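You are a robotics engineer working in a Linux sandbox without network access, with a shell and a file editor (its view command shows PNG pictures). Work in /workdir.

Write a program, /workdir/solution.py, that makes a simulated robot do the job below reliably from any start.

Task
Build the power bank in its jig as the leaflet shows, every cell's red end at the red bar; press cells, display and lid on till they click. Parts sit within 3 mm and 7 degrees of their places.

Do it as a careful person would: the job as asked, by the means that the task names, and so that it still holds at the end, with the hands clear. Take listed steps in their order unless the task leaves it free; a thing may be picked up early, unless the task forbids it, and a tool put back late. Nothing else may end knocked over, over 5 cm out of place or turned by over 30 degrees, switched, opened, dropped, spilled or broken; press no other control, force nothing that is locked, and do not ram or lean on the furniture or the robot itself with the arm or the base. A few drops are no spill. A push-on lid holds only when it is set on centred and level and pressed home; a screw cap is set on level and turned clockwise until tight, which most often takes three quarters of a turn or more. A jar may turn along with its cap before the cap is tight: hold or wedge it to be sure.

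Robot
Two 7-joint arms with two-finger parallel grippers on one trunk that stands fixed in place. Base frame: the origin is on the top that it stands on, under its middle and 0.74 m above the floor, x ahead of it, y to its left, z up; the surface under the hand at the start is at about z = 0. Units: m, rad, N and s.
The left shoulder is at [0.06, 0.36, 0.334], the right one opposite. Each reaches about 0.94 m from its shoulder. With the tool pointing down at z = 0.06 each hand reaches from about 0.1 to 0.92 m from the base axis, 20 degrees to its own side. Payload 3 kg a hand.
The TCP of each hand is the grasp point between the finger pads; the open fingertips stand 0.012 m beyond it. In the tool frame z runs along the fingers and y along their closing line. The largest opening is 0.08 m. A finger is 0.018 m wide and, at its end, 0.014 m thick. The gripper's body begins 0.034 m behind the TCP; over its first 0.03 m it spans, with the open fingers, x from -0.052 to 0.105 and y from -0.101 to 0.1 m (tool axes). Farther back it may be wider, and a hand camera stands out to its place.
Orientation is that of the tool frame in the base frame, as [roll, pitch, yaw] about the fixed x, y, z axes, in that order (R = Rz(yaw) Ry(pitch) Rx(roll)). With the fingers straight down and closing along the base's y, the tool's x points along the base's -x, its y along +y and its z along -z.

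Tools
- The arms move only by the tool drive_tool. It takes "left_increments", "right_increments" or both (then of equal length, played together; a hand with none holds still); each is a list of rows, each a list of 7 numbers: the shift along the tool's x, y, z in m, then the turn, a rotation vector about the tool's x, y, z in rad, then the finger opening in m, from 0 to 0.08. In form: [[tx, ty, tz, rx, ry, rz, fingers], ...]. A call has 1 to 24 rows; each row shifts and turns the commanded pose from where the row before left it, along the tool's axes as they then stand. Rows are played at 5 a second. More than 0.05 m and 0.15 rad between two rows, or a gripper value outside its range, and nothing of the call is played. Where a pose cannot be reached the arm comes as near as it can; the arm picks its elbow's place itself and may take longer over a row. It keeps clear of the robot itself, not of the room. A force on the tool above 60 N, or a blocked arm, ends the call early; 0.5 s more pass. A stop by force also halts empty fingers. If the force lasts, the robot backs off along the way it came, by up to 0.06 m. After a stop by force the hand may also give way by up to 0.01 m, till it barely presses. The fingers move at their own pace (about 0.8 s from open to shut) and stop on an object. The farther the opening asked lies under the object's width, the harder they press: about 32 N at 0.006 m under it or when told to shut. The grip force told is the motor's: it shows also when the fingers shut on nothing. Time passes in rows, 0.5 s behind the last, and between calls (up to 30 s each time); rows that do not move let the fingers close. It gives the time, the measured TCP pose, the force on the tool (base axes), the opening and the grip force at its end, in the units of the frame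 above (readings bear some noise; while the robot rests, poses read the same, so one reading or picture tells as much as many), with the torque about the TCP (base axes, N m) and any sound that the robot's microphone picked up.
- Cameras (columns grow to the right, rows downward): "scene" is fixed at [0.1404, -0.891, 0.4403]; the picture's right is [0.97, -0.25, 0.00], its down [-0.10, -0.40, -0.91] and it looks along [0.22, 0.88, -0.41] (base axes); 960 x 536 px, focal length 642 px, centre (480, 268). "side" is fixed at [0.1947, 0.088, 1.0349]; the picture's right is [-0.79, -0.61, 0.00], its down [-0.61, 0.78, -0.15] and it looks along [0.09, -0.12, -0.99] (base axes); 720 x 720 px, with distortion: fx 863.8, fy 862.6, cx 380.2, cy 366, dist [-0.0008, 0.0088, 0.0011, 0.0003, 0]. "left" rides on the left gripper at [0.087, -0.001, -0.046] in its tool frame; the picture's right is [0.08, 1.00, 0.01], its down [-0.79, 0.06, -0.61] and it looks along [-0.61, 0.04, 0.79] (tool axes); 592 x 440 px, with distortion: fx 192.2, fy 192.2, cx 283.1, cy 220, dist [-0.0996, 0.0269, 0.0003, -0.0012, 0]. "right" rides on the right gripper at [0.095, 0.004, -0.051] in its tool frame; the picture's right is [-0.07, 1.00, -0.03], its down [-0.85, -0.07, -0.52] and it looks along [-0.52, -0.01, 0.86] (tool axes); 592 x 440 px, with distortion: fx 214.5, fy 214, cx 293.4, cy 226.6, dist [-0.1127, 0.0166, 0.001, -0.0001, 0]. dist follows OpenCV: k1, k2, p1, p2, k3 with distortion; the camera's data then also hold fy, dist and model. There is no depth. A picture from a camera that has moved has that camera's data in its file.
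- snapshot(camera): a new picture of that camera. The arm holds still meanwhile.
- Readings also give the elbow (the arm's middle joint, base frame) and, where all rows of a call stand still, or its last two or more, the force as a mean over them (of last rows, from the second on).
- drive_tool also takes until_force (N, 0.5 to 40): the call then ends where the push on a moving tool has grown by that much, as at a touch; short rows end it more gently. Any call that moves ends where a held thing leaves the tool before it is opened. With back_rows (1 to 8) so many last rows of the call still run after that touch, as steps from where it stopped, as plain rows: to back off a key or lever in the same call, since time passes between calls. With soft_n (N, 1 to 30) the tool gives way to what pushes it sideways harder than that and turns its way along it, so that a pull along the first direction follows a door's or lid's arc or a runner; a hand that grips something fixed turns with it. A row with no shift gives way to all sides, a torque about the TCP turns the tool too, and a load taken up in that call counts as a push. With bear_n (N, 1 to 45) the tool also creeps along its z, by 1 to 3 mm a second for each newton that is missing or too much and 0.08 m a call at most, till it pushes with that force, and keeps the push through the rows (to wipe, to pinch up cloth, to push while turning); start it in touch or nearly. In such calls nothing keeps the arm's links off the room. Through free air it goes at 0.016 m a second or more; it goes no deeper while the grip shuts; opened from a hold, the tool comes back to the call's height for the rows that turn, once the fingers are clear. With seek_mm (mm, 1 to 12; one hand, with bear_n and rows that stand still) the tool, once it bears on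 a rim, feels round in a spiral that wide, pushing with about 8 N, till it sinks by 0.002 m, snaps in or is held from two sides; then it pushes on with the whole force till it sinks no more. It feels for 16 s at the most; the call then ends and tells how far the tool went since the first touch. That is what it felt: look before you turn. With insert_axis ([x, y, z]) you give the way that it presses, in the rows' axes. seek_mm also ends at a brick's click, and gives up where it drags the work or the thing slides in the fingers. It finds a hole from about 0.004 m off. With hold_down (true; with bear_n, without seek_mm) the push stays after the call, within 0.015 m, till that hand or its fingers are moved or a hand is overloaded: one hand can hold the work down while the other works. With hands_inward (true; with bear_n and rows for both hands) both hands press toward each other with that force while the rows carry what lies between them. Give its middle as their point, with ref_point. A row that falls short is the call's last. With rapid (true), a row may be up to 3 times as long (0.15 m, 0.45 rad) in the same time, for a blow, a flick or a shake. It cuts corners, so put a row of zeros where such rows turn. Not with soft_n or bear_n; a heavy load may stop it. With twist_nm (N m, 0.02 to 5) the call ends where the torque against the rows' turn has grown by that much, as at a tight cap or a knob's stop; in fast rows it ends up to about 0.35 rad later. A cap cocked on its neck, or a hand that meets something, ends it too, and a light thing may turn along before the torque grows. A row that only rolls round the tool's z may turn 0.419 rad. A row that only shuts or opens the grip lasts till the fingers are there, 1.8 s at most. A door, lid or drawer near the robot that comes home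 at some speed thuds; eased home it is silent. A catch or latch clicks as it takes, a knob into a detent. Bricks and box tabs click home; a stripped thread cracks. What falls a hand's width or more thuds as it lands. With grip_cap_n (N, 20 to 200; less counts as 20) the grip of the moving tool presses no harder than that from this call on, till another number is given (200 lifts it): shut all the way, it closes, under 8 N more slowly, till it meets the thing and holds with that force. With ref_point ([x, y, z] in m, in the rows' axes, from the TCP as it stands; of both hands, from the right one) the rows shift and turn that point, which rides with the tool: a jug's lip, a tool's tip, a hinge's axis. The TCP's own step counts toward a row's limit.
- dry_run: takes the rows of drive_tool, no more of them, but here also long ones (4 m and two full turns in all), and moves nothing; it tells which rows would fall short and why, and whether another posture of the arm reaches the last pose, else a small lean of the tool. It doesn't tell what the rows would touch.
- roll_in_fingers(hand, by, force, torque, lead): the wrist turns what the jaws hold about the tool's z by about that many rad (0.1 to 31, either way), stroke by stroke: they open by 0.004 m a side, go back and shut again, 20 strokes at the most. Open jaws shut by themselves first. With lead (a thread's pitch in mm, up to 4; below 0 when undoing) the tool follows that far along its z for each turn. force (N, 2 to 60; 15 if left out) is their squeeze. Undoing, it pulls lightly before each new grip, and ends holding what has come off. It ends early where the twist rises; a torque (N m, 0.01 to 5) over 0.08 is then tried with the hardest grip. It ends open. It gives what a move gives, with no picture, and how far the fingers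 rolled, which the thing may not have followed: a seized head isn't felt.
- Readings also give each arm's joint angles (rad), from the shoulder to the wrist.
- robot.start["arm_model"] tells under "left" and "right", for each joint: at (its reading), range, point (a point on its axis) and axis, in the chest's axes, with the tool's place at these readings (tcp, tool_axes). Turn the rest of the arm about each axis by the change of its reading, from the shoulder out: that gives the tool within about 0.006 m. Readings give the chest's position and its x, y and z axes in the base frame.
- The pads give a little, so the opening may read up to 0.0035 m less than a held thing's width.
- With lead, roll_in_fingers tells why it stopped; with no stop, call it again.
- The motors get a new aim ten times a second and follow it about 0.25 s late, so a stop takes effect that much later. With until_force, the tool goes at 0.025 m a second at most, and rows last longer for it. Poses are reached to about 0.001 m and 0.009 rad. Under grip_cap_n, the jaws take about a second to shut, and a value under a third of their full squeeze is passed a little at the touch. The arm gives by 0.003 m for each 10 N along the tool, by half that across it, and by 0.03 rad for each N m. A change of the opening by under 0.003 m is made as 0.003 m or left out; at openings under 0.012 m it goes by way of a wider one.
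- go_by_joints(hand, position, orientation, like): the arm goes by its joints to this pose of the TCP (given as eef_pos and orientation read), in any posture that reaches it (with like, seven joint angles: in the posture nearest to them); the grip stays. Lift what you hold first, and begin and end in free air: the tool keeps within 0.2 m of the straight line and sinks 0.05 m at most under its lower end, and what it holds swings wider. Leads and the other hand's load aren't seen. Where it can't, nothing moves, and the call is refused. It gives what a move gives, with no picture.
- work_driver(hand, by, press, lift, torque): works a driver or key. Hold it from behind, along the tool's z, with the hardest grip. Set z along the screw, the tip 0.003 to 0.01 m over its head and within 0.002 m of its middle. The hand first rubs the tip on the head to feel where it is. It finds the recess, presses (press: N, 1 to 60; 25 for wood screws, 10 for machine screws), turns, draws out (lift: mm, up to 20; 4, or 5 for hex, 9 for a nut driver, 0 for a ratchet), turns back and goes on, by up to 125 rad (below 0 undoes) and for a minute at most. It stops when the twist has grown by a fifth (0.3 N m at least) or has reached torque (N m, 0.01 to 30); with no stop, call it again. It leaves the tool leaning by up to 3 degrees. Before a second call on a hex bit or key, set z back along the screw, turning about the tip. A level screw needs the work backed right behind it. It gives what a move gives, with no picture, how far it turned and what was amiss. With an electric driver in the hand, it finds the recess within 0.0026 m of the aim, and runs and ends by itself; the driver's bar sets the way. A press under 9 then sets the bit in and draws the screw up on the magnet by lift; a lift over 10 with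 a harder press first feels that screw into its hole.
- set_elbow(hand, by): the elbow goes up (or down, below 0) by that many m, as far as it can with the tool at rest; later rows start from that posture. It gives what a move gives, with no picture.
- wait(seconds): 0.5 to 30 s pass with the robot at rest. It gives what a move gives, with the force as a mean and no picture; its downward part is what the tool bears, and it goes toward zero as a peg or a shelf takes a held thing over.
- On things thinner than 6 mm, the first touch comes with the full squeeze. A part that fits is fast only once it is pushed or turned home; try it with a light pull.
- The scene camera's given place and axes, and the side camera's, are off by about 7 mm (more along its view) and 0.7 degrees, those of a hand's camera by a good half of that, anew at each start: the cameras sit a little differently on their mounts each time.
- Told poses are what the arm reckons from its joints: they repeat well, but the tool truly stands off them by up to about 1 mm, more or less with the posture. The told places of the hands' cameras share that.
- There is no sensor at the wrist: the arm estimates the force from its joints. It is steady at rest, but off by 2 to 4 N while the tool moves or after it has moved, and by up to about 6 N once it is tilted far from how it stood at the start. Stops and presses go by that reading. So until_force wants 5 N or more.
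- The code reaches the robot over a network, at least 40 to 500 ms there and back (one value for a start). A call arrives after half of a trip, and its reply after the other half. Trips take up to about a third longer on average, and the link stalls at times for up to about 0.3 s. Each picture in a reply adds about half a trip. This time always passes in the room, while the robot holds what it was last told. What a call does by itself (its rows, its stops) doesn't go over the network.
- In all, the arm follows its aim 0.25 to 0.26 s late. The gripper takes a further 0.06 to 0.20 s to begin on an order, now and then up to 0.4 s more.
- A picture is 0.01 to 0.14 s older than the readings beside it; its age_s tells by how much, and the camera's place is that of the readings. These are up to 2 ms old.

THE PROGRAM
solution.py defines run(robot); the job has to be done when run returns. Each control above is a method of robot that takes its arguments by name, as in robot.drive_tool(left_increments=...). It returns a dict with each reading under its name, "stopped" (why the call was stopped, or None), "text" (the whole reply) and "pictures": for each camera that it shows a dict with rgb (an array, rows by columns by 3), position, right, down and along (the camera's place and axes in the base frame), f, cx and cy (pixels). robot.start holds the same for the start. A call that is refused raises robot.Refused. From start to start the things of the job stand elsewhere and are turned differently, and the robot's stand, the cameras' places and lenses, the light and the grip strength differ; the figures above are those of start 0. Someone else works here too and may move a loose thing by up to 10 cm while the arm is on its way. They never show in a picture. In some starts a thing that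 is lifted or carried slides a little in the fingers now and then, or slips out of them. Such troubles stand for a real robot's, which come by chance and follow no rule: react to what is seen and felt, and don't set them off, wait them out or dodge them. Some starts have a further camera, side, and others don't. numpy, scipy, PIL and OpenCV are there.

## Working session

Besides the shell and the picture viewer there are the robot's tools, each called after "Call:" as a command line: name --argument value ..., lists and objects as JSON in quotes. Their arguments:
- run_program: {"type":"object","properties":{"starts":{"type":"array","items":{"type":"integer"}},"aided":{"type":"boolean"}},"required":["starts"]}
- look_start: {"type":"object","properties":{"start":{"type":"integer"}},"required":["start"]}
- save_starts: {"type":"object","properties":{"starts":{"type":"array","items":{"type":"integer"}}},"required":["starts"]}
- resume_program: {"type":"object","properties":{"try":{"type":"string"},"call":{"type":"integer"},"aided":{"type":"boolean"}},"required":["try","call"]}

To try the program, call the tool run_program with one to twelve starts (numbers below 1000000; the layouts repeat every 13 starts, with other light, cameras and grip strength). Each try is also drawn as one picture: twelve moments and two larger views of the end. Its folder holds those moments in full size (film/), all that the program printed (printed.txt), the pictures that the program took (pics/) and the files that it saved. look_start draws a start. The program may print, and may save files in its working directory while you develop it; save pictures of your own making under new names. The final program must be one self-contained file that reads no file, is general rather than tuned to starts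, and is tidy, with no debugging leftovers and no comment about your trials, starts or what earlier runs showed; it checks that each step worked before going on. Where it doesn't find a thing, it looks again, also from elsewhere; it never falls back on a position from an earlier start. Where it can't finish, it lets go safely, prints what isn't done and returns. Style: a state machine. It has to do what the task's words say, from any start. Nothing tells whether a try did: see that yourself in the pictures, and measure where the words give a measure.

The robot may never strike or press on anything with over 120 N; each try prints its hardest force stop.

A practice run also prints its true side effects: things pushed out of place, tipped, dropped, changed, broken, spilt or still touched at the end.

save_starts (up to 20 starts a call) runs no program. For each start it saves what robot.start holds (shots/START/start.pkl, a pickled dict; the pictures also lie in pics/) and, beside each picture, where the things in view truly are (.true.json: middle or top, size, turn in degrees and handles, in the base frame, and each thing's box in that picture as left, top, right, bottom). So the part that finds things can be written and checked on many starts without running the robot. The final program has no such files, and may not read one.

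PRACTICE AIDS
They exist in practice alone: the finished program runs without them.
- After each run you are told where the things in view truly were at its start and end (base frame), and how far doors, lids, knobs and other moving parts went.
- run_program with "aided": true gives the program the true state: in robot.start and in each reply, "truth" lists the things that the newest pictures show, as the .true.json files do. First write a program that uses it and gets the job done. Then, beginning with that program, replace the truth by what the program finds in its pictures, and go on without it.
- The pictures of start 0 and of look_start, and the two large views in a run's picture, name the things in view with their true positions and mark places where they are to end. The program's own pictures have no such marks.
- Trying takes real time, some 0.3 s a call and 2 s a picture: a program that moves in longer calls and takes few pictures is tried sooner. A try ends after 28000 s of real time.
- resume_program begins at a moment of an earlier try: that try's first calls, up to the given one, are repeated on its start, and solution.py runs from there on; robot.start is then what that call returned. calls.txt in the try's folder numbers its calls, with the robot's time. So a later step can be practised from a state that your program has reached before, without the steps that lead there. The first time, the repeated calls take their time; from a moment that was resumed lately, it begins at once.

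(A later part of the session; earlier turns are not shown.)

```bash
cd /workdir && cat src/g_job.py
```

```text
# ------------------------------------------------------------------------------------------- the job

# Places of the camera for the left hand (x, y, yaw, pitch); those of the right hand mirror them.
OVERVIEW = [(370, 370, 0, 0.45), (370, 210, 0, 0.45), (370, 50, 0, 0.45), (220, 20, -0.9, 0.45),
            (200, 130, -0.6, 0.55), (300, 250, 0, 0.58), (300, 380, 0, 0.58)]
ORBIT = [(0.5, 0), (0.5, 0.5), (-0.5, 0.5), (-0.5, 0), (-1.5, 0), (-1.5, 0.5), (-2.5, 0.3), (-2.5, 0)]
CLOSE_UP = [(0, -50), (0, 50), (1, 40), (1, -30), (2, -50), (2, 50)]    # quarter turns, place along the jig
OVERVIEW_HEIGHT = 260
HEIGHTS = (70, 140, 230, 330)   # at which a hand may cross the bench
NEAR = np.array([0.1, 0.1, 0.1, 3])     # poses whose columns differ by less count as one
# Where a part is tried in its seat, one place after another.
PECKS = [(0, 0), (0, -0.7), (0, 0.7), (0.7, 0), (-0.7, 0), (0.7, -0.7), (-0.7, 0.7), (0.7, 0.7), (-0.7, -0.7),
         (0, -1.6), (0, 1.6), (1.6, 0), (-1.6, 0)]
STAND_OFF = 100     # from where a hand comes straight at a part that the other one holds
FIRMEST = 46    # N
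PATIENCE = 22   # fresh starts and setbacks that one step may take


def squared(hold, grip, scale):
    """A part's pose in tool axes once the pads have turned it square and pushed it to the middle."""
    across = hold[:3, :3] @ grip.across
    pivot = carry(hold, scale * np.array(grip.at) + 3 * grip.side)
    return pose(pivot * (1, 0, 1), turn_between(across, np.sign(across[1]) * Y)) @ pose(-pivot) @ hold


def nearest_same(kind, target, to):
    """Of the poses that leave a part as it is at the target, the one that is turned least from another."""
    if kind in ("cell", "button", "reflector"):
        axis = 1 if kind == "cell" else 2
        return nudged(to, np.r_[target[:3, 3] - to[:3, 3], turn_between(to[:3, axis], target[:3, axis])])
    return min((target @ same for same in SAME.get(kind, SPINS[:1])), key=lambda T: np.linalg.norm(difference(T, to)[3:]))


class Job:
    """The state machine: each state is a method that returns the next one."""

    def __init__(self, robot):
        self.robot = robot
        self.arms = [Arm(robot, name) for name in ("right", "left")]
        self.bench = Bench(self.arms)
        self.steps = list(STEPS)
        self.part = self.move = self.hold = self.aside = self.lost = None
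        self.effort = self.pecks = self.presses = self.mishaps = 0
        self.felt_home = self.looked_under = False
        self.tried = []

    def run(self):
        state = self.start
        while state:
            try:
                state = state()
            except (Setback, self.robot.Refused) as trouble:
                print(f"Setback: {trouble}")
                self.effort += 1
                last = state in (self.give_up, self.finish)
                state = None if last else self.recover if self.effort < PATIENCE else self.give_up

    # Getting about

    def arc(self, start, goal, height, outward):
        """Stops from one pose to another at some height: straight up and across, or out along the fingers and round."""
        legs = []
        for end in (start, goal):
            away = -end[:3, 2] if outward else Z
            free = pose(away / away[2] * max(0, self.bench.level + HEIGHTS[0] - end[2, 3])) @ end
            ahead = np.clip(440 - backed(free, WRIST_BACK)[0, 3], 0, outward)
            legs.append([end, free, pose((ahead, 0, max(0, self.bench.level + height - free[2, 3]))) @ free])
        return legs[0][1:] + legs[1][::-1]

    def room_for(self, arm):
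        """A function that tells how clear of everything the hand and what it holds are at a pose."""
        points = hand_points(arm.opening)
        held = self.part if self.hold is not None and arm is self.arm else None
        if held:
            points = np.r_[points, carry(self.hold, skin(held.scale * held.shape.solids, 8))]
        hands = [hand_at(other.aim, other.gap) for other in self.arms if other is not arm]
        return lambda tool: self.bench.clearance(carry(tool, points), held, hands)

    def clear_arcs(self, arm, start, goal):
        """The lowest arc of each kind that is clear of everything, the least cramped first."""
        def cramp(outward):
            stops = self.arc(start, goal, HEIGHTS[0], outward)
            return round(arm.cramp(stops[:1] + arm.between(stops[0], stops[1:-1], 60, 0.5)) / 5)

        room = self.room_for(arm)
        for outward in sorted((0, 170, 70), key=cramp):
            for height in HEIGHTS:
                stops = self.arc(start, goal, height, outward)
                needed = min(8, room(stops[0]) - 1)
                if all(room(tool) > needed for tool in arm.between(stops[0], stops[1:-1], 30, 0.25)):
                    yield stops
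                    break

    def way(self, arm, goal, then=None):
        """Stops that take the hand to a pose from which it can go on to another; None if there are none."""
        for stops in self.clear_arcs(arm, arm.aim, goal):
            if any(arm.reaches(*stops, *onward) for onward in ([()] if then is None else self.clear_arcs(arm, goal, then))):
                return stops
        return None

    def go(self, goal, arm=None, **options):
        arm = arm or self.arm
        if not (stops := self.way(arm, goal)):
            self.unwind(arm)
        if not (stops := stops or self.way(arm, goal)):
            raise Setback(f"the {arm.name} hand has no clear way")
        arm.drive(*stops[:-1], *arm.between(stops[-2], [goal], 8)[-5:], stride=45 if self.hold is None else 30, **options)
        if np.linalg.norm(difference(arm.pose, goal) * (1, 1, 1, 100, 100, 100)) > 2.5:
            arm.aim = arm.pose
            arm.drive(goal, **options)

    def park(self, arm):
        place = tool_pose((370, 460 * arm.side, 380), -arm.side * np.pi / 2)
        if arm.twisted:
            self.unwind(arm)
        if np.linalg.norm(difference(arm.aim, place)) > 5:
            self.go(place, arm)

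    def unwind(self, arm):
        """Brings an arm back to its plain posture, by its joints, once the hand has risen clear."""
        room = self.room_for(arm)
        for _ in range(16):
            clear = all(room(arm.tool_at(joints)) > 8 for joints in arm.back_to_plain(0.05))
            if clear and arm.take_postures(arm.back_to_plain(0.2)[1:]):
                return
            arm.feel(pose(25 * unit((330, 200 * arm.side, 450) - arm.aim[:3, 3])) @ arm.aim, until_force=2 * TOUCH)
        raise Setback(f"the {arm.name} arm is cramped")

    def use(self, arm):
        self.park(self.arms[arm is self.arms[0]])
        self.arm = arm
        if arm.twisted:
            self.unwind(arm)

    def look_from(self, eye, yaw, pitch, target=None):
        """A picture from a place, or from as near to it as the hand gets with the target in sight."""
        arm = self.arm
        inward = unit((300 * X - eye) * (1, 1, 0))
        tools = [arm.eye_at(eye + higher * Z + aside * inward, yaw + turn, pitch)
                 for higher, aside, turn in itertools.product((0, 50, 120), (0, 40, 80, 140, 220), (0, 0.8, -0.8, 1.6, -1.6))]
        for tool in sorted(tools, key=lambda tool: target is not None and not arm.sees(tool, target)):
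            if arm.strain(tool) < 1 and not arm.cramped(tool) and self.bench.clearance(carry(tool, hand_points(WIDEST))) > 8:
                if stops := self.way(arm, tool):
                    arm.drive(*stops, rest=1)
                    return arm.look()
        raise Setback("no place to look from")

    def look_round(self, place, yaw):
        """Pictures of a place from both sides."""
        side = carry(pose(turn=yaw * Z), 70 * Y)
        eyes = [np.r_[place[:2], self.bench.level + 145] + way * side for way in (1, -1)]
        eyes.sort(key=lambda eye: np.linalg.norm(eye - self.arm.aim[:3, 3]))
        return [self.look_from(eye, yaw, 0.4, place) for eye in eyes]

    def look_over(self, place, radius, height, pitch):
        """Pictures of a place from four sides, by the nearer hand."""
        self.use(max(self.arms, key=lambda arm: arm.side * place[1] + 100 * (arm is self.arm)))
        return [self.look_from(place + (*aside, height), self.arm.easy_yaw(place), pitch, place) for aside in circle(radius)[::3]]

    # What the states share

    @property
    def step(self):
        return self.steps[0]

    @property
    def base(self):
        return next(thing for thing in self.bench.parts if thing.kind == self.step.base)

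    @property
    def seat(self):
        if self.aside is not None:
            return self.aside
        return self.base.pose @ pose(self.bench.scale * np.array(self.step.at))

    @property
    def seated_tool(self):
        """The tool's pose when the part that it holds is in its seat."""
        return nearest_same(self.part.kind, self.seat, self.move.place @ self.hold) @ inverse(self.hold)

    @property
    def yaw(self):
        return self.arm.coordinates(self.arm.aim)[6]

    def overview(self, arm):
        """Pictures of the arm's half of the bench, from other places at each new attempt."""
        self.use(arm)
        shift = np.r_[circle(30)[5 * self.effort % 12], -40] if self.bench.jig else 0
        return [self.look_from(np.array([x, y * arm.side, OVERVIEW_HEIGHT]) + shift, yaw * arm.side, pitch)
                for x, y, yaw, pitch in OVERVIEW]

    def refit_assembly(self, views):
        """The shell has some play in the jig and takes the other parts along; the board has some of its own."""
        for thing in self.bench.built:
            if thing.kind in ("shell", "board"):
                before = thing.pose
                fit(thing, views, stiffness((0.3, 0.3, 0.01), (1e-4, 1e-4, 0.005)), others=self.bench.parts, reaches=(2, 1.5, 1.5))
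                for other in self.bench.built[1:] if thing.kind == "shell" else ():
                    other.pose = thing.pose @ inverse(before) @ other.pose

    def sight(self, part, views, span):
        """Fits a resting part to fresh pictures. Tells whether they, and the newest above all, bear it out."""
        others, expected, rated = self.bench.parts, part.pose, []
        for reach, count in ((span, 5), (3.5 * span, 10)):
            part.pose = expected
            slide(part, views, lattice((reach, count), (reach, count), (span / 2, 1), (0, 0), (0, 0), (span / 80, 1)), others)
            if span > 1:
                fit(part, views, stiffness((3, 3, 3), (0.1, 0.1, 0.1)), others=others, reaches=(3, 2))
                slide_lengthwise(part, views, others)
            fit(part, views, stiffness((3, 3, 3), (0.1, 0.1, 0.1)), others=others, reaches=(3, 2, 1.5))
            part.pose = levelled(part)
            fit(part, views, stiffness((3, 3, 3), (1e-4, 1e-4, 0.1)), others=others, reaches=(1.5, 1.5))
            rated.append((min(agreement(part, views, others)[0], 2 * agreement(part, views[-1:], others)[0]), part.pose))
            if rated[0][0] > 0.65:
                break
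        share, part.pose = rated[-1] if rated[-1][0] > rated[0][0] + 0.1 else rated[0]
        part.pose = self.bench.rested(part)
        return share > 0.4

    def trace(self, lost, views, within):
        """Adds a lost part to the loose ones, if the pictures show it and a close look bears that out."""
        bench = self.bench
        for _ in range(3):
            found = bench.missing(lost.kind) and bench.find_stray(lost, views, within)
            if not found:
                return
            if sure := bench.find_stray(found, self.look_over(found.middle, 55, 105, 0.1), 25):
                return bench.loose.append(sure)
            bench.doubted += [found, found]

    def off_seat(self, part):
        """How far a part's corners are from their places, sideways and upward."""
        off = part.corners() - part.at(nearest_same(part.kind, self.seat, part.pose)).corners()
        return np.linalg.norm(off[:, :2], axis=1).max(), off[:, 2].max()

    def in_seat(self, part):
        sideways, upward = self.off_seat(part)
        return sideways < 2.5 and upward < (9 if part.kind == "cell" else 3.5 if part.kind in PRESSES else 2.2)

    def moves(self, part):
        if part.fallen:
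            return rescues(self.bench, self.arms, part, self.seat)
        return moves(self.bench, self.arms, part, self.seat, LEANS if self.aside is None else ROUGH_LEANS)

    def choose_move(self):
        """Picks the best way to take the part to its seat that hasn't just gone wrong. Tells whether there is one."""
        for move in self.moves(self.part):
            if not any(move.arm is old.arm and np.allclose(move.pick / NEAR, old.pick / NEAR, atol=1) for old in self.tried):
                self.use(move.arm)
                if self.way(move.arm, move.pick, then=move.place):
                    self.move = move
                    self.tried.append(move)
                    return True
        return False

    def measure_hold(self):
        """Looks at the part in the fingers. A small one counts as slid only once it has touched too soon."""
        if not self.holding():
            raise Setback(f"the {self.part.kind} isn't in the fingers")
        view = self.arm.look()
        steady, slid = (self.part.at(view.tool @ self.hold) for _ in range(2))
        axes, lever = view.tool[:3, :3], slid.pose[:3, 3] - carry(view.tool, (TIP - 3) * Z)
        fit(steady, [view], stiffness((0.4, 0.3, 0.01), (1e-4, 1e-4, 0.01), axes), reaches=(1.5, 1.5))
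        slide(slid, [view], np.array([np.r_[np.cross(turn * axes[:, 1], lever) - (down + 2) * Z, turn * axes[:, 1]]
                                      for down, turn in lattice((6, 12), (min(0.2, 10 / slid.radius), 8))]))
        fit(slid, [view], stiffness((0.4, 0.3, 1), (1e-4, 0.03, 0.01), axes), reaches=(2, 1.5, 1.5))
        plain = agreement(slid, [view])[0] > max(agreement(steady, [view])[0] + 0.2, 0.45)
        self.part.pose = (slid if plain and (self.pecks or slid.radius > 90) else steady).pose
        self.hold = inverse(view.tool) @ self.part.pose

    def holding(self):
        return self.hold is not None and self.arm.grips(self.width)

    @property
    def width(self):
        return self.part.scale * self.move.grip.width

    @property
    def bite(self):
        """How far the part reaches in between the fingers."""
        grip, shape = self.move.grip, self.part.shape
        return self.part.scale * max((corner - grip.at) @ grip.side for corner in (shape.low, shape.high))

    def let_go(self, by=LET_GO):
        arm = self.arm
        self.part.pose, self.hold = arm.pose @ self.hold, None
        arm.drive(opening=max(self.width, arm.gap) + 2 * by, rest=2)
        arm.drive(raised(arm.aim, 6), raised(arm.aim, 22), stride=6)

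    @property
    def clicked(self):
        return any(arm.clicked for arm in self.arms)

    def bear_down(self):
        """Pushes ever harder, without drifting sideways, till a step after the click or up to the firmest push."""
        arm, start = self.arm, self.arm.pose
< truncated lines 300-326 >
...part in hand; a fallen one goes back where it lay. Tells whether there is one."""
        if self.part.fallen:
            self.move = self.move._replace(place=self.move.pick)
        places = [self.move.pick @ self.hold] if self.part.fallen else self.bench.free_places(self.part)
        for self.aside in itertools.islice(places, 8):
            room = self.bench.clearance(carry(self.seated_tool, hand_points(self.width + 2 * LET_GO)), self.part)
            if room > 0.5 and self.way(self.arm, raised(self.seated_tool, 20)):
                return True
        self.aside = None
        return False

    def lose(self, why="isn't where it was"):
        """Strikes off the part in hand, so that it is looked for afresh."""
        self.bench.loose = [thing for thing in self.bench.loose if thing is not self.part]
        self.lost = self.part
        return Setback(f"the {self.part.kind} {why}")

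    # The states

    def start(self):
        for arm in self.arms:
            x, y, z = arm.aim[:3, 3]
            arm.drive(raised(arm.aim, max(0, 330 - z)), tool_pose((410, y, 340)), opening=WIDEST)
        return self.survey

    def survey(self):
        bench, views, rigs = self.bench, [], [arm.rig for arm in self.arms]
        for arm in self.arms:
            views += self.overview(arm)
            for yaw, pitch in ORBIT:
                arm.drive(arm.eye_at(310 * X, yaw * arm.side, pitch, 240), rest=1)
                views.append(arm.look())
            balance_colours(arm.rig, views)
        calibrate_by_landmarks(views, rigs)
        bench.plan = Plan(views, bench.level + 10)
        bench.find_fixtures(bench.plan)
        bench.loose = []
        bench.find_jig(bench.plan)
        if not bench.jig:
            raise Setback("the jig isn't in sight")
        calibrate_by_edges([bench.jig], views, rigs)
        bench.measure()
        bench.find_parts(bench.plan)
        for arm in self.arms[::-1]:
            self.use(arm)
            for quarters, along in CLOSE_UP:
                tool = tool_pose(bench.jig.place((along, 0, 62)), heading(bench.jig.pose[:3, 1]) - arm.side * quarters * np.pi / 2)
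                views.append(self.look_from(carry(tool, arm.rig.camera[:3, 3]), arm.coordinates(tool)[6], 0))
        calibrate_by_edges([thing for thing in bench.parts if thing.kind in ("jig", "shell", "lid", "board")], views, rigs)
        bench.measure()
        for thing in bench.parts:
            thing.pose = levelled(thing)
        return self.next_step

    def next_step(self):
        bench, self.aside, self.felt_home = self.bench, None, False
        self.effort += 1
        if not self.steps or self.effort > PATIENCE:
            return self.give_up if self.steps else self.finish
        wanted = [thing for thing in bench.loose if thing.kind == self.step.kind]
        if self.lost or not wanted:
            return self.search if self.lost else self.search_widely
        for self.part in filter(self.in_seat, wanted):
            if self.presses < 2:
                return self.check
        for self.part in bench.in_the_way(wanted[0].at(self.seat)):
            if self.part not in wanted:
                return self.make_room
            wanted = [self.part]
        for self.part in sorted(wanted, key=lambda thing: next((move.cost for move in self.moves(thing)), 99)):
            if self.choose_move():
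                return self.approach
        return self.make_room

    def make_room(self):
        """Lays a part that is in the way or hard to grip on a free place; failing that, a thing that crowds it."""
        bench, wanted, seat = self.bench, self.part, self.seat

        def suits(thing):
            tools = [(move.arm, thing.pose @ inverse(self.part.pose) @ move.pick) for move in picks]
            reached = any(arm.strain(tool) < 0.7 and bench.clearance(carry(tool, HAND_SKIN)) > 1 for arm, tool in tools)
            return reached and (thing.kind != self.step.kind or any(moves(bench, self.arms, thing, seat, LEANS[:3])))

        gaps = {thing: thing.distances(wanted.corners()).min() for thing in bench.loose
                if thing.kind in STABLE and not thing.fallen}
        for self.part in sorted(gaps, key=lambda thing: (thing is not wanted, gaps[thing])):
            picks = gaps[self.part] < 35 and list(itertools.islice(moves(bench, self.arms, self.part, None, ROUGH_LEANS), 10))
            for self.aside in itertools.islice(bench.free_places(self.part, suits), 6 if picks else 0):
                if self.choose_move():
                    return self.approach
        self.part, self.aside, self.tried, self.presses = wanted, None, [], 0
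        raise self.lose("lies where no hand gets at it")

    def search(self):
        """Looks for a lost part round the place where it was last seen."""
        bench, lost, self.lost = self.bench, self.lost, None
        views = self.look_over(np.r_[lost.middle[:2], bench.level], 75, 200, 0.4)
        bench.forget_moved(views)
        self.trace(lost, views, 190)
        bench.find_parts(Plan(views, bench.level + 10))
        return self.search_widely if bench.missing(self.step.kind) else self.next_step

    def search_widely(self):
        """Looks for a missing part all over the bench. One that hasn't been seen at all may lie under the lid."""
        bench, kind = self.bench, self.step.kind
        bench.plan = Plan([view for arm in self.arms for view in self.overview(arm)], bench.level + 10)
        bench.loose = [thing for thing in bench.loose if agreement(thing, bench.plan.views, bench.parts)[0] > 0.25]
        bench.find_parts(bench.plan)
        lid = next((thing for thing in bench.loose if thing.kind == "lid" and not self.looked_under), None)
        seen = self.part is not None and self.part.kind == kind
        if seen or not lid:
            self.trace(self.part if seen else Thing(kind, raised(self.seat, 50), bench.scale), bench.plan.views, np.inf)
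        if any(thing.kind == kind for thing in bench.loose):
            return self.next_step
        if lid:
            self.part, self.lost, self.looked_under = lid, Thing(kind, lid.pose, bench.scale), True
            return self.make_room
        bench.doubted, self.looked_under = [], False
        raise Setback(f"no {kind} is in sight")

    def approach(self):
        arm, part, planned = self.arm, self.part, self.part.pose

        def confirmed_pick(span):
            expected = part.at(part.pose)
            if not self.sight(part, views, span):
                self.bench.doubted.append(expected)
                raise self.lose()
            return nearest_same(part.kind, part.pose, planned) @ inverse(planned) @ self.move.pick

        views = self.look_round(part.middle, arm.coordinates(self.move.pick)[6])
        back = self.bite + 4
        self.go(backed(confirmed_pick(4), back + 3), opening=opening_for(self.move.grip, part.scale), rest=2)
        views.append(arm.look())
        self.move = self.move._replace(pick=confirmed_pick(1))
        if part.kind == "button" and ends_mistaken(part, views):
            part.pose = part.turned(np.pi * X).pose
            part.shape = (SHAPES if part.upright else FALLEN_SHAPES)[part.kind]
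            raise Setback("the button's socket is at its other end")
        arm.home_in(backed(self.move.pick, back), [TIP * Z], 0.8)
        return self.grasp

    def grasp(self):
        arm, part, move = self.arm, self.part, self.move
        arm.feel(backed(move.pick, min(0, self.bite - 2)), stride=min(3, self.bite + 0.5), until_force=TOUCH + 2)
        if np.linalg.norm(difference(arm.pose, move.pick)[:3]) > 2:
            raise self.lose("has something beside it that the fingers met")
        arm.drive(opening=0, rest=2)
        tool = arm.look().tool
        self.hold = squared(nearest_same(part.kind, inverse(tool) @ part.pose, move.hold), move.grip, part.scale)
        if not self.holding():
            raise Setback(f"the fingers didn't close on the {part.kind}")
        self.pecks = self.presses = self.mishaps = 0
        arm.drive(raised(arm.aim, 16), stride=4)
        return self.bring

    def bring(self):
        if self.part.fallen and self.aside is None:
            return self.hand_over
        self.go(raised(self.seated_tool, self.step.entry + 15 if self.aside is None else 20), rest=1)
        self.measure_hold()
        return self.insert if self.aside is None else self.lay_aside

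    def hand_over(self):
        """A part that had fallen over is held out to the other hand, which takes it by its top."""
        giver, part = self.arm, self.part
        taker = leaver = self.arms[giver is self.arms[0]]
        self.go(self.move.place, rest=2)
        self.measure_hold()
        try:
            for move in takeovers(self.bench, taker, part, self.seat, self.move._replace(place=giver.pose)):
                if (stops := self.way(taker, backed(move.pick, STAND_OFF))) and taker.reaches(*stops, move.pick):
                    self.hold = self.take_over(move, hand_at(giver.pose, giver.gap))
                    self.arm, self.move, part.shape, leaver = taker, move, SHAPES[part.kind], giver
                    return self.bring
            raise Setback(f"the other hand doesn't get at the {part.kind}")
        finally:
            leaver.feel(opening=leaver.gap + 3 * LET_GO, rest=2)
            leaver.feel(backed(leaver.aim, 10), backed(leaver.aim, STAND_OFF), stride=15)
            self.park(leaver)

    def lay_aside(self):
        """Sets the part down. The fingers open wider round a tiny one, which may cling to a pad."""
        self.arm.drive(raised(self.seated_tool, 6), stride=5)
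        self.arm.feel(raised(self.seated_tool, -3), stride=1, until_force=TOUCH)
        self.let_go(LET_GO if self.part.radius > 20 or self.part.fallen else 4 * LET_GO)
        return self.next_step

    def insert(self):
        """Lowers the part till it touches. If that is too soon, it is lifted and tried a little to one side."""
        arm, part, step = self.arm, self.part, self.step
        tool = pose(self.seat[:3, :2] @ PECKS[self.pecks % len(PECKS)]) @ raised(self.seated_tool, self.move.drop)
        depth = max(step.entry * part.scale - self.move.drop, 0) + 1.5
        over = raised(tool, depth)
        arm.home_in(over, part.at(self.hold).corners(), 0.4)
        for force in (TOUCH, 2 * TOUCH):
            arm.feel(raised(arm.aim, tool[2, 3] - force / TOUCH - arm.aim[2, 3]), stride=1.5, rest=1, until_force=force)
            left = arm.pose[2, 3] - tool[2, 3]
            if left < step.slack or left < 0.55 * depth and (self.pecks > 8 or self.clicked):
                self.let_go()
                part.pose, self.felt_home = nearest_same(part.kind, self.seat, part.pose), left < 2.5
                return self.press if part.kind in PRESSES else self.check
            if left > 0.55 * depth:
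                break
        arm.drive(raised(arm.aim, over[2, 3] - arm.aim[2, 3]), stride=3)
        self.pecks += 1
        if self.pecks % 5 == 0:
            raise Setback(f"the {part.kind} doesn't go in")
        return self.bring

    def press(self):
        """Presses the part till it clicks, if it rests no higher than one that is set on well."""
        arm, part = self.arm, self.part
        self.presses += 1
        for at, gap in PRESSES[part.kind]:
            tool = min((tool_pose(carry(self.seat, part.scale * np.array(at)) + TIP * Z, heading(way * self.seat[:3, 0]))
                        for way in (1, -1)), key=lambda tool: abs(arm.coordinates(tool)[6] - self.yaw) + 9 * (arm.strain(tool) > 1))
            arm.drive(opening=gap, rest=1)
            self.go(raised(tool, 14))
            touched = arm.feel(raised(tool, -5), stride=2, until_force=TOUCH)
            if touched and self.in_seat(part.at(raised(self.seat, arm.pose[2, 3] - tool[2, 3] - 1))):
                self.bear_down()
            left = arm.pose[2, 3] - tool[2, 3]
            arm.drive(raised(tool, max(left, 9)), raised(tool, 25), stride=7)
            self.felt_home = -2.5 < left < 2.8 and (self.clicked or self.presses > 1 and left < 0.5)
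            if self.felt_home and left < 1.3:
                break
        return self.check

    def check(self):
        """Sees whether the part sits in its place. One that was felt to go home needs less proof."""
        part, bench = self.part, self.bench
        self.use(self.arm)
        views = self.look_round((self.seat[:3, 3] + bench.jig.middle) / 2, self.yaw)
        self.refit_assembly(views)
        part.pose = seat = nearest_same(part.kind, self.seat, part.pose)
        fit(part, views, stiffness((0.5, 0.5, 0.3), (0.01, 0.01, 0.01)), others=bench.parts, reaches=(2, 1.5, 1.5))
        sunk = part.kind in ("cell", "port plate")
        if agreement(part, views, bench.parts)[0] < (0.55 if not self.felt_home else 0.15 if sunk else SURE):
            part.pose = raised(seat, 3)
            if not self.sight(part, views, 6):
                raise self.lose()
        if not self.in_seat(part):
            raise self.lose("sits askew")
        if part.kind in PRESSES and not self.felt_home:
            return self.press if self.presses < 2 else self.next_step
        has_play = part.kind in ("shell", "board")
        part.pose = pose((*part.pose[:2, 3], seat[2, 3]), heading(part.pose[:3, 0]) * Z) if has_play else seat
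        bench.loose.remove(part)
        bench.built.append(part)
        self.steps.pop(0)
        self.effort, self.presses, self.tried = 0, 0, []
        for arm in self.arms:
            arm.clicked = False
        return self.next_step

    def recover(self):
        """Gets clear after a setback and finds the state to go on from."""
        arm = self.arm
        if self.hold is not None and not self.holding():
            self.let_go()
            if self.aside is None and self.off_seat(self.part)[0] < 8:
                return self.check
            self.lose()
        arm.feel(raised(arm.aim, 20), stride=5)
        if not self.way(arm, arm.tool_at(PLAIN_POSTURE)):
            self.unwind(arm)
        self.use(arm)
        if self.hold is None:
            return self.next_step if self.bench.loose or self.bench.built else self.survey
        if self.aside is None and self.pecks:
            self.refit_assembly(self.look_round(self.bench.jig.middle, self.yaw))
        self.mishaps += 1
        if self.mishaps % 3 == 0 and (self.part.kind in STABLE or self.part.fallen):
            self.choose_aside()
        return self.bring

    def give_up(self):
        print("Not done:", ", ".join(step.kind for step in self.steps))
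        if self.holding():
            if self.choose_aside():
                self.go(raised(self.seated_tool, 20))
            self.arm.feel(raised(self.arm.aim, self.bench.level + TIP - self.arm.aim[2, 3]), stride=1.5, until_force=TOUCH)
            self.let_go()
        return self.finish

    def finish(self):
        self.park(self.arm)


def run(robot):
    Job(robot).run()
```

```bash
cd /workdir && sed -n 296,330p src/g_job.py; cat src/f_bench.py
```

```text
    def bear_down(self):
        """Pushes ever harder, without drifting sideways, till a step after the click or up to the firmest push."""
        arm, start = self.arm, self.arm.pose
        give = Z + unit((start[:3, 3] - arm.shoulder) * (1, 1, 0)) / 4     # the way in which the arm yields
        for _ in range(20):
            clicked, step = self.clicked, np.clip((FIRMEST - arm.force[2]) / 6, 1.2, 2.5)
            stopped = arm.feel(pose(difference(start, arm.pose)[:3] * (0.5, 0.5, 0) - step * give) @ arm.aim, stride=1.3)
            skids = np.linalg.norm(difference(start, arm.pose)[:2]) > 3
            if stopped or skids or arm.force[2] > (10 if clicked else FIRMEST):
                return

    def take_over(self, move, hand):
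        """Closes the fingers on the part that another hand holds out. Returns the part's pose in their axes."""
        arm, part = move.arm, Thing(self.part.kind, self.part.pose, self.part.scale)
        planned, views = part.pose, []
        self.go(backed(move.pick, STAND_OFF), arm, opening=opening_for(move.grip, part.scale), rest=2)
        for back in (45, 12, 8):
            views.append(arm.look())
            fit(part, views, stiffness((1.2, 1.2, 1.2), (0.015, 0.015, 0.015)), planned, [hand], (3, 2, 1.5))
            pick = nudged(move.pick, difference(part.pose @ inverse(planned) @ move.pick, move.pick) * (1, 1, 1, 0, 0, 0))
            arm.drive(backed(pick, back), stride=12, rest=2)
            arm.aim = arm.pose
        arm.feel(pick, stride=2, until_force=TOUCH + 2)
        arm.drive(opening=0, rest=2)
        if not arm.grips(part.scale * move.grip.width):
            raise Setback(f"the other hand didn't close on the {part.kind}")
        return squared(nearest_same(part.kind, inverse(arm.look().tool) @ part.pose, move.hold), move.grip, part.scale)

    def choose_aside(self):
        """Picks a free place for the part in hand; a fallen one goes back where it lay. Tells whether there is one."""
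        if self.part.fallen:
            self.move = self.move._replace(place=self.move.pick)
        places = [self.move.pick @ self.hold] if self.part.fallen else self.bench.free_places(self.part)
        for self.aside in itertools.islice(places, 8):


# ----------------------------------------------------------------------------------------- the bench

KIT = {"lid": 1, "shell": 1, "board": 1, "strap": 1, "cell": 6, "red bar": 1, "black bar": 1, "port plate": 1,
       "display": 1, "reflector": 1, "button": 1}
AMPLE = 9.5     # clearance beyond which more doesn't matter


def skin(boxes, spacing):
    """Points on the faces of boxes."""
    points = []
    for low, high in boxes:
        lines = [np.linspace(a, b, int(np.ceil((b - a) / spacing)) + 1) for a, b in zip(low, high)]
        grid = np.stack(np.meshgrid(*lines), -1).reshape(-1, 3)
        points.append(grid[((grid == low) | (grid == high)).any(1)])
    return np.concatenate(points)


FINGER_SKIN = np.r_[skin(finger_boxes(2)[:2], 2.7), skin(finger_boxes(2)[2:], 5)]
HAND_BOXES = np.array([((-26, -103, -65), (26, 103, -33)), ((-34, -105, -140), (34, 105, -65)),
                       ((-52, -28, -80), (0, 28, -34)), ((0, -12, -95), (80, 12, -50)), ((66, -23, -75), (114, 23, -31)),
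                       ((-48, -48, -170), (48, 48, -105)), ((-65, -65, -300), (65, 65, -170))])
HAND_SKIN = skin(HAND_BOXES, 14)


def hand_points(gap):
    return np.r_[FINGER_SKIN + np.outer(np.sign(FINGER_SKIN[:, 1]), Y) * (gap / 2 - 1), HAND_SKIN]


def hand_at(tool, gap, margin=5):
    """A hand as a thing for the other one to keep off."""
    s = Shape(0)
    for low, high in np.r_[finger_boxes(gap), HAND_BOXES + margin * np.array([[-1], [1]])]:
        s.solid(low, high)
    return Thing("hand", tool, 1, s.done())


class Bench:
    """What is known of the bench: fixtures to keep off, the jig, loose parts and those that are built in."""

    def __init__(self, arms):
        self.level, self.scale, self.jig = -4.0, 1.0, None
        self.fixtures = [Thing("trunk", np.eye(4), 1)] + [Thing("foot", pose(arm.shoulder * (1, 1, 0)), 1) for arm in arms]
        self.loose, self.built = [], []
        self.plan = None    # the last plan of the whole bench
        self.doubted = []   # things that a close look didn't bear out

    @property
    def parts(self):
        return ([self.jig] if self.jig else []) + self.built + self.loose

    def clearance(self, points, without=None, hands=()):
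        columns = np.ascontiguousarray(points.T)
        low, high = columns.min(1), columns.max(1)
        least = min(AMPLE, low[2] - self.level)
        for thing in (*self.fixtures, *(without.besides(self.parts) if without else self.parts), *hands):
            corners, margin = thing.corners(), max(least, 0)
            start, end = corners.min(0) - margin, corners.max(0) + margin
            if (end > low).all() and (start < high).all():
                near = ((columns > start[:, None]) & (columns < end[:, None])).all(0)
                least = thing.distances(points[near]).min(initial=least) if near.any() else least
        return least

    def find_fixtures(self, plan):
        """The leaflet stands at the back, and the bench ends square to it."""
        pattern, yaws = PATTERNS["leaflet"]
        for at, yaw, _ in plan.matches(pattern, 1, yaws, 0.45):
            if at[0] > 330 and abs(at[1]) < 330:
                leaflet = Thing("leaflet", pose((*at[:2], self.level + 2), yaw * Z) @ pose(turn=LEAFLET[2] * X), 1)
                fit(leaflet, plan.views, stiffness((10, 10, 3), (1e-4, 1e-4, 0.03)), reaches=(10, 6, 3))
                row = leaflet.pose @ pose(turn=-LEAFLET[2] * X)
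                along = carry(inverse(row), plan.bare_spots(1))[:, 0]
                counts, ends = np.histogram(along, np.arange(300, 900, 5))
                end = ends[np.argmax(counts <= 0.15 * counts.max())]
                self.fixtures[3:] = [leaflet, Thing("neighbours", row @ pose(end * X), 1)]
                return
        raise Setback("the leaflet isn't in sight")

    def blank_known(self, plan, things):
        leaflet, neighbours = self.fixtures[3:]
        plan.erase(leaflet.place([(side * x, y, 0) for side in (1, -1) for x, y in ((216, -12), (260, 700))]))
        plan.erase(neighbours.place([(x, y, 0) for x in (-8, 900) for y in (-900, 900)]))
        plan.erase(neighbours.place([(x, y, 0) for x in (-WORK_PLACE, -2000) for y in (-900, 900)]), (WHITE, BLACK, BLUE))
        for post in self.fixtures[:3]:
            plan.erase(post.place(np.c_[circle(80), np.zeros(12)]))
        for side in itertools.product((1, -1), repeat=2) if self.jig else ():
            corner = [(x * side[0], y * side[1], 0) for x, y in ((96, 44), (96, 55), (114, 55), (114, 36), (100, 36))]
            plan.erase(self.jig.place(corner), (WHITE,))
        for thing in things:
            plan.erase(thing.corners(1))

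    def find_jig(self, plan):
        self.blank_known(plan, ())
        for jig, share in sightings("jig", plan, (0.93, 0.97, 1.01, 1.05, 1.09), self.level, tries=3)[:1]:
            if share > 0.4:
                self.jig = jig
                self.measure()

    def measure(self):
        self.scale = self.jig.scale
        self.level = self.jig.pose[2, 3] - self.scale * JIG_PLATE[2]

    def rested(self, thing):
        """The thing's pose, levelled and no lower than the bench top."""
        at = levelled(thing)
        foot = carry(at, thing.scale * skin(thing.shape.solids, 1e3))[:, 2].min()
        return raised(at, max(0, self.level - foot))

    def missing(self, kind):
        return KIT[kind] - sum(thing.kind == kind for thing in self.parts)

    def credit(self, thing, views):
        """How well the pictures bear out a newly found thing; 0 if it can't be there or too little of it shows."""
        leaflet, neighbours = self.fixtures[3:5]
        strikes = sum(old.kind == thing.kind and np.linalg.norm(old.middle - thing.middle) < 12
                      and old.upright == thing.upright for old in self.doubted)
        own = thing.kind == "cell" or neighbours.local(thing.middle)[0] > -WORK_PLACE
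        printed = leaflet.distances(thing.middle[None])[0] < 6
        points = thing.place(skin(thing.shape.solids, 4))
        gaps = np.min([other.distances(points) for other in self.parts], axis=0)
        foot = points[:, 2].min() - self.level
        rests = -4 < foot and (foot < 17 or gaps.min() < 4) and np.mean(gaps < -0.5) < 0.15
        near = nearest_views(views, thing.middle)
        share, count = agreement(thing, near, self.parts)
        shows = count > 0.4 * agreement(thing, near)[1] and likeness(thing, near, self.parts) > -0.3
        return share * (strikes < 2 and own and not printed and rests and shows)

    def find_parts(self, plan):
        """Adds those of the missing parts that the plan's pictures show upright and clear of the others."""
        for kind in filter(self.missing, KIT):
            self.blank_known(plan, self.built + self.loose)
            level = self.level + (7 if kind in ("board", "strap") else 4)
            for thing, share in sightings(kind, plan, (self.scale,), level, self.parts, self.missing(kind) + 8):
                if self.missing(kind) and share > 0.25:
                    near = nearest_views(plan.views, thing.middle)
                    slide_lengthwise(thing, near, self.parts)
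                    thing.pose = levelled(best_fit([thing], near, self.parts)[0])
                    self.loose += [thing] * int(self.credit(thing, plan.views) > SURE)

    def find_stray(self, last, views, within):
        """A lost part as the pictures show it, on any face and on top of other things too; None if they don't."""
        plans, rated = [Plan(views, self.level + height) for height in (5, 15, 25, 35)], []
        for plan in plans:
            self.blank_known(plan, [thing for thing in self.parts if thing.kind == last.kind])
        for found in strays(last, plans, within, self.parts):
            found.pose = levelled(found)
            thing = Thing(found.kind, found.pose, found.scale, None if found.upright else FALLEN_SHAPES.get(found.kind))
            if self.credit(thing, views) > SURE:
                squarely = np.abs(thing.pose[2, :3]).max() > 0.999 or abs(thing.pose[2, 2]) < 0.01
                rated.append((evidence(found, nearest_views(views, found.middle), self.parts) * (1 + 0.1 * squarely), thing))
        return max(rated, key=lambda entry: entry[0], default=(0, None))[1]

    def forget_moved(self, views):
        """Strikes off the loose things that the pictures should show and don't."""
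        for thing in list(self.loose):
            near = [view for view in nearest_views(views, thing.middle, 3) if unit(view.eye - thing.middle)[2] > 0.8]
            share, count = agreement(thing, near, self.parts)
            if share < 0.25 and count > 0.7 * agreement(thing, near)[1]:
                self.loose.remove(thing)

    def in_the_way(self, part):
        """The loose things that lie where a part is to come down."""
        points = part.place(skin([(part.shape.low - 3, part.shape.high + (3, 3, 15))], 3))
        points = np.r_[points, part.place(np.c_[(spots := area(*part.shape.high[:2])), np.full(len(spots), 4)])]
        return [thing for thing in self.loose if thing.distances(points).min() < 0]

    def free_places(self, part, suits=bool):
        """Poses, well apart, in which a part can be laid on the bare top and then suits, the handiest first."""
        bare = self.plan.maps[TOP] > 0.5
        footprint = area(*np.maximum(part.scale * part.shape.high[:2] + 8, 28))
        spots, given = self.plan.bare_spots(10), [part.middle]
        cramped = sum(np.maximum(310 - np.linalg.norm(spots - foot.pose[:3, 3], axis=1), 0) for foot in self.fixtures[1:3])
        remote = np.linalg.norm((spots - (330, np.clip(part.middle[1], -250, 250), 0)) * (2, 1, 0), axis=1)
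        for spot in spots[np.argsort(remote + 5 * cramped)]:
            for turn in (0, 0.7, -0.7, 1.4, -1.4) if np.linalg.norm(given - spot, axis=1).min() > 60 else ():
                at = pose((*spot[:2], self.level - part.scale * part.shape.low[2]), (heading(part.pose[:3, 0]) + turn) * Z)
                under = carry(at, np.c_[footprint, np.zeros(len(footprint))])
                if bare[self.plan.index(under[:, :2])].all() and self.clearance(under + 9 * Z, part) > 8 and suits(part.at(at)):
                    given.append(spot)
                    yield at
                    break


# --------------------------------------------------------------------------------- grips and seats

# Where the fingertips end, the line they close along, the part's width there, the room left on each side,
# how much the grip is frowned on, how far the hand may be rolled, and the side of the part that it comes from.
Grip = namedtuple("Grip", "at across width room cost roll side", defaults=[0, 1, Z])
BAR_GRIPS = [Grip((x, 0, BAR[2] - 4.8), Y, 2 * BAR[1], 6, abs(x) / 40) for x in (0, 20, -20, 36, -36, 54, -54)]
GRIPS = {
    "shell": [Grip((bay_x(3), 0, 6.5), X, PITCH + 2 * RIB[0], 1.8)],
    "red bar": BAR_GRIPS,
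    "black bar": BAR_GRIPS,
    "board": [Grip((13, np.mean(SOCKET[2:4]), 5.0), Y, SOCKET[3] - SOCKET[2] + 2 * SOCKET[4], 3)],
    "port plate": [Grip((0, 0, PLATE[2] - 4.8), X, 2 * PLATE[0], 6, roll=0.12),
                   Grip((0, 0, PLATE[2] - 6), Y, 2 * PLATE[1], 4, 3, roll=0)],
    "cell": [Grip((0, 0, z), Y, 2 * CELL[1], 4, z / 6) for z in (1.5, 4)]
            + [Grip((0, y, -3), X, 2 * CELL[0], 3, 1.2 + abs(y) / 40) for y in (0, 14, -14, 26, -26)],
    "strap": [Grip((x, 0, z), Y, 2 * STRAP[1], 3, abs(x) / 40 + z + 0.8) for x in (0, 20, -20) for z in (-0.8, 0.9)],
    "button": [Grip((0, 0, BUTTON[1] - depth), Y, 2 * BUTTON[0], room, 5.8 - depth) for depth, room in ((5.8, 3), (4.2, 3), (2.6, 2))],
    "reflector": [Grip((0, 0, REFLECTOR[1] - depth), Y, 2 * REFLECTOR[0], room, 8 - 2 * depth) for depth, room in ((4, 3), (2.3, 2))],
    "display": [Grip((0, 0, DISPLAY[2] - 3), Y, 2 * DISPLAY[1], 3), Grip((0, 0, DISPLAY[2] - 4), X, 2 * DISPLAY[0], 3, 0.5),
                Grip((0, 0, DISPLAY[2] - 2), Y, 2 * DISPLAY[1], 2, 4)],
    "lid": [Grip((0, 0, HANDLE[3] - depth), Y, 2 * HANDLE[2], room, 4 - depth) for depth, room in ((4, 6), (0, 4))],
}
# Grips on parts that have fallen over. They leave the top free for the other hand.
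RESCUE_BAR = [Grip((x, 0.35 * way, BAR[2] / 2), Z, BAR[2], 3, abs(abs(x) - 45) / 10, 0, way * Y)
              for way in (1, -1) for x in (45, -45, 58, -58, 30, -30)]
RESCUE_GRIPS = {
    "red bar": RESCUE_BAR,
    "black bar": RESCUE_BAR,
    "port plate": [Grip((0.35 * way, 0, z), Y, 2 * PLATE[1], 3, (4 - z) / 7, 0, way * X) for way in (1, -1) for z in (4, -2)],
    "button": [Grip((-2.5, 0, -2.5), Y, 2 * BUTTON[0], 3, side=X), Grip((0, 0, 5), Y, 2 * BUTTON[0], 3, side=-Z)],
    "reflector": [Grip((-3, 0, -4.5), Y, 2 * REFLECTOR[0], 3, side=X), Grip((0, 0, 4), Y, 2 * REFLECTOR[0], 3, side=-Z)],
    "display": [Grip((way * (DISPLAY[0] - 6), 0, -4.5), Y, 2 * DISPLAY[1], 3, side=way * X) for way in (1, -1)]
               + [Grip((0, way * (DISPLAY[1] - 7), -4.5), X, 2 * DISPLAY[0], 3, side=way * Y) for way in (1, -1)]
               + [Grip((0, 0, 4), Y, 2 * DISPLAY[1], 3, side=-Z), Grip((0, 0, 4), X, 2 * DISPLAY[0], 3, side=-Z)],
}
# Turns about the tool's x and y, and how far off the middle the part lies till the fingers close and sweep it there.
LEANS = [(0, 0, 0), (0, 0.2, 0), (0, 0.35, 0), (0, 0.5, 0), (0.12, 0, 0), (0, 0.62, 0), (0, 0.75, 0), (0.2, 0, 0),
         (0.28, 0, 0), (0.35, 0, 0), (0.42, 0, 0)]
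ROUGH_LEANS = LEANS + [(0, pitch, sweep) for pitch in (0, 0.5, 0.75, 0.85, 0.92) for sweep in (14, -14, 28, -28)]
SQUARE_LEANS = [lean for lean in LEANS if lean[0] == 0]
STABLE = [kind for kind in KIT if kind not in ("red bar", "black bar", "port plate")]   # these stand on the bare top

# Turns that leave a part as it was.
SPINS = [pose(turn=turn * Z) for turn in turns(360, 10)]
SAME = {"cell": [pose(turn=turn * Y) for turn in (0, 0.3, -0.3, 0.6, -0.6, 0.9, -0.9)], "button": SPINS,
        "reflector": SPINS, "strap": SPINS[::18], "display": SPINS[::18]}

# A part, the part it sits in and where, how far above its seat it can first touch, and how far above it may end.
Step = namedtuple("Step", "kind base at entry slack")
STEPS = [Step("shell", "jig", (0, 0, 0), 7, 2.5),
         Step("red bar", "shell", (BAYS_X, 34.1, SHELL[4]), 11, 5.5),
         Step("black bar", "shell", (BAYS_X, -34.1, SHELL[4]), 11, 5.5),
         Step("board", "shell", (66.5, 0, LEDGE[4]), 6, 2.3),
         Step("port plate", "shell", (90.2, 0, SHELL[4]), 11, 5.5),
         *[Step("cell", "shell", (bay_x(bay), 0, SHELL[4] + CELL[0]), 17, 4.5) for bay in range(6)],
         Step("strap", "shell", (BAYS_X, 0, SHELL[4] + 2 * CELL[0]), 3, 1.5),
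         Step("display", "board", (*DISPLAY_AT, BOARD[2]), 3, 1.5),
         Step("reflector", "board", (*LAMP_AT, BOARD[2]), 3, 1.7),
         Step("button", "board", (*SWITCH_AT, SWITCH[1]), 6, 2.2),
         Step("lid", "shell", (0, 0, SHELL[2]), 15, 2.8)]
# Where the parts that click home are pressed, and with what gap between the fingers.
PRESSES = {"cell": [((0, 0, CELL[0]), 22)], "display": [((0, 0, DISPLAY[2]), 0)],
           "lid": [((0, 0, HANDLE[4]), 0), ((-68, 0, LID[2]), 40), ((68, 0, LID[2]), 52)]}
CELL_REST = 6.0     # how far above its seat a cell lies till it is pressed
LET_GO = 2.0        # how far each finger opens to leave a part

# A way to move a part: the tool's poses at both ends, the part's pose in the tool's axes,
# and how far above its seat the fingers have to let go.
Move = namedtuple("Move", "cost arm grip pick place hold drop")


def tool_in(grip, scale, flip, roll, pitch, sweep):
    """The tool's pose in the axes of the gripped part. The more it leans, the nearer to their corner the pads grip."""
    pivot = pose(scale * np.array(grip.at) + 3 * grip.side)
    pivot[:3, :3] = np.c_[np.cross(grip.side, flip * grip.across), flip * grip.across, -grip.side]
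    return pivot @ pose(turn=(roll, pitch, 0)) @ pose((6 * pitch, sweep, 3 - TIP))


def opening_for(grip, scale):
    return min(scale * grip.width + 2 * grip.room, WIDEST)


def moves(bench, arms, part, seat, leans=LEANS, grips=None, hands=()):
    """Ways to take a part, to a seat if one is given, with the hand clear of everything else; roomy, upright ones first."""
    def at_pick(tool, grip):
        points = hand_points(opening_for(grip, part.scale))
        room = min(bench.clearance(carry(backed(tool, back), points), part, hands) for back in (0, 12))
        room = room if room < 0.8 or part.distances(carry(tool, points)).min() > 0.3 else 0
        return (np.inf if room < 0.8 else 0.3 * max(0, 1 - room / 4)), 0

    def at_seat(tool, grip):
        points = carry(tool, hand_points(part.scale * grip.width + LET_GO))
        drop, most = (CELL_REST, 11) if part.kind == "cell" else (0, 2)
        while drop < most and (room := bench.clearance(points + drop * Z, part)) < 0.1:
            drop += max(0.1 - room, 0.2, drop / 12)
        return (np.inf if drop >= most else 0.1 * drop), drop

    def options(at, tool, grip, judge):
        found = {arm: [] for arm in arms}
        for same in SAME.get(part.kind, SPINS[:1]):
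            placed = at @ same @ tool
            strains = {arm: arm.strain(placed) for arm in arms}
            cost, drop = judge(placed, grip) if min(strains.values()) < 1 else (np.inf, 0)
            for arm in arms:
                if strains[arm] < 1 and cost < np.inf:
                    found[arm].append((cost + strains[arm] + 2 * angle_between(placed[:3, 2], -Z), placed, drop))
        return {arm: sorted(entries, key=lambda entry: entry[0]) for arm, entries in found.items()}

    known, cramped = {}, []
    for rank, (roll, pitch, sweep) in enumerate(leans):
        found = []
        usable = [grip._replace(room=grip.room + abs(sweep)) for grip in grips or GRIPS[part.kind] if roll <= grip.roll]
        for grip, flip, sign in itertools.product(usable, (1, -1), (1, -1) if roll or pitch else (1,)):
            picks = options(part.pose, tool_in(grip, part.scale, flip, sign * roll, sign * pitch, sweep), grip, at_pick)
            if any(picks.values()):
                square = tool_in(grip, part.scale, flip, 0, sign * pitch, 0)
                places = picks if seat is None else known.get(square.tobytes()) or options(seat, square, grip, at_seat)
                known[square.tobytes()] = places
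                for arm in arms:
                    cost = rank + grip.cost + max(0, -arm.side * part.middle[1]) / 150
                    found += [Move(cost + first + second, arm, grip, pick, place, inverse(square), drop)
                              for first, pick, _ in picks[arm][:6] for second, place, drop in places[arm][:1]]
        found.sort(key=lambda move: move.cost)
        cramped += [move for move in found if move.arm.cramped(move.pick)][:10]
        yield from [move for move in found if not move.arm.cramped(move.pick)][:10]
    yield from cramped


def meeting_pose(bench, giver, grip):
    """Where a fallen part is held out: with the gripped side toward its own arm and the top toward the other."""
    outward, up = unit(grip.side - Z), X if grip.side[2] else unit(grip.side + Z)
    at = pose((380, 0, bench.level + (200 if grip.side[2] else 130)))
    at[:3, :3] = np.c_[giver.side * Y, Z, giver.side * X] @ np.array([outward, up, np.cross(outward, up)])
    return at


def takeovers(bench, taker, part, seat, offer, margin=5):
    """Ways to take a part on to its seat from the hand that holds it out."""
    return moves(bench, [taker], part, seat, SQUARE_LEANS, hands=[hand_at(offer.place, part.scale * offer.grip.width, margin)])


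def rescues(bench, arms, part, seat):
    """Ways to pick up a fallen part and to hold it out so that the other hand can take it, the best first."""
    found = []
    for arm, grip in itertools.product(arms, RESCUE_GRIPS[part.kind]):
        if part.pose[2, :3] @ grip.side > 0.3:
            found += itertools.islice(moves(bench, [arm], part, meeting_pose(bench, arm, grip), ROUGH_LEANS, [grip]), 6)
    rated = []
    for offer in sorted(found, key=lambda move: move.cost)[:14]:
        onward = takeovers(bench, arms[offer.arm is arms[0]], part.at(offer.place @ offer.hold), seat, offer, 7.5)
        rated += [offer._replace(cost=offer.cost + move.cost) for move in itertools.islice(onward, 1)]
    yield from sorted(rated, key=lambda move: move.cost)
```

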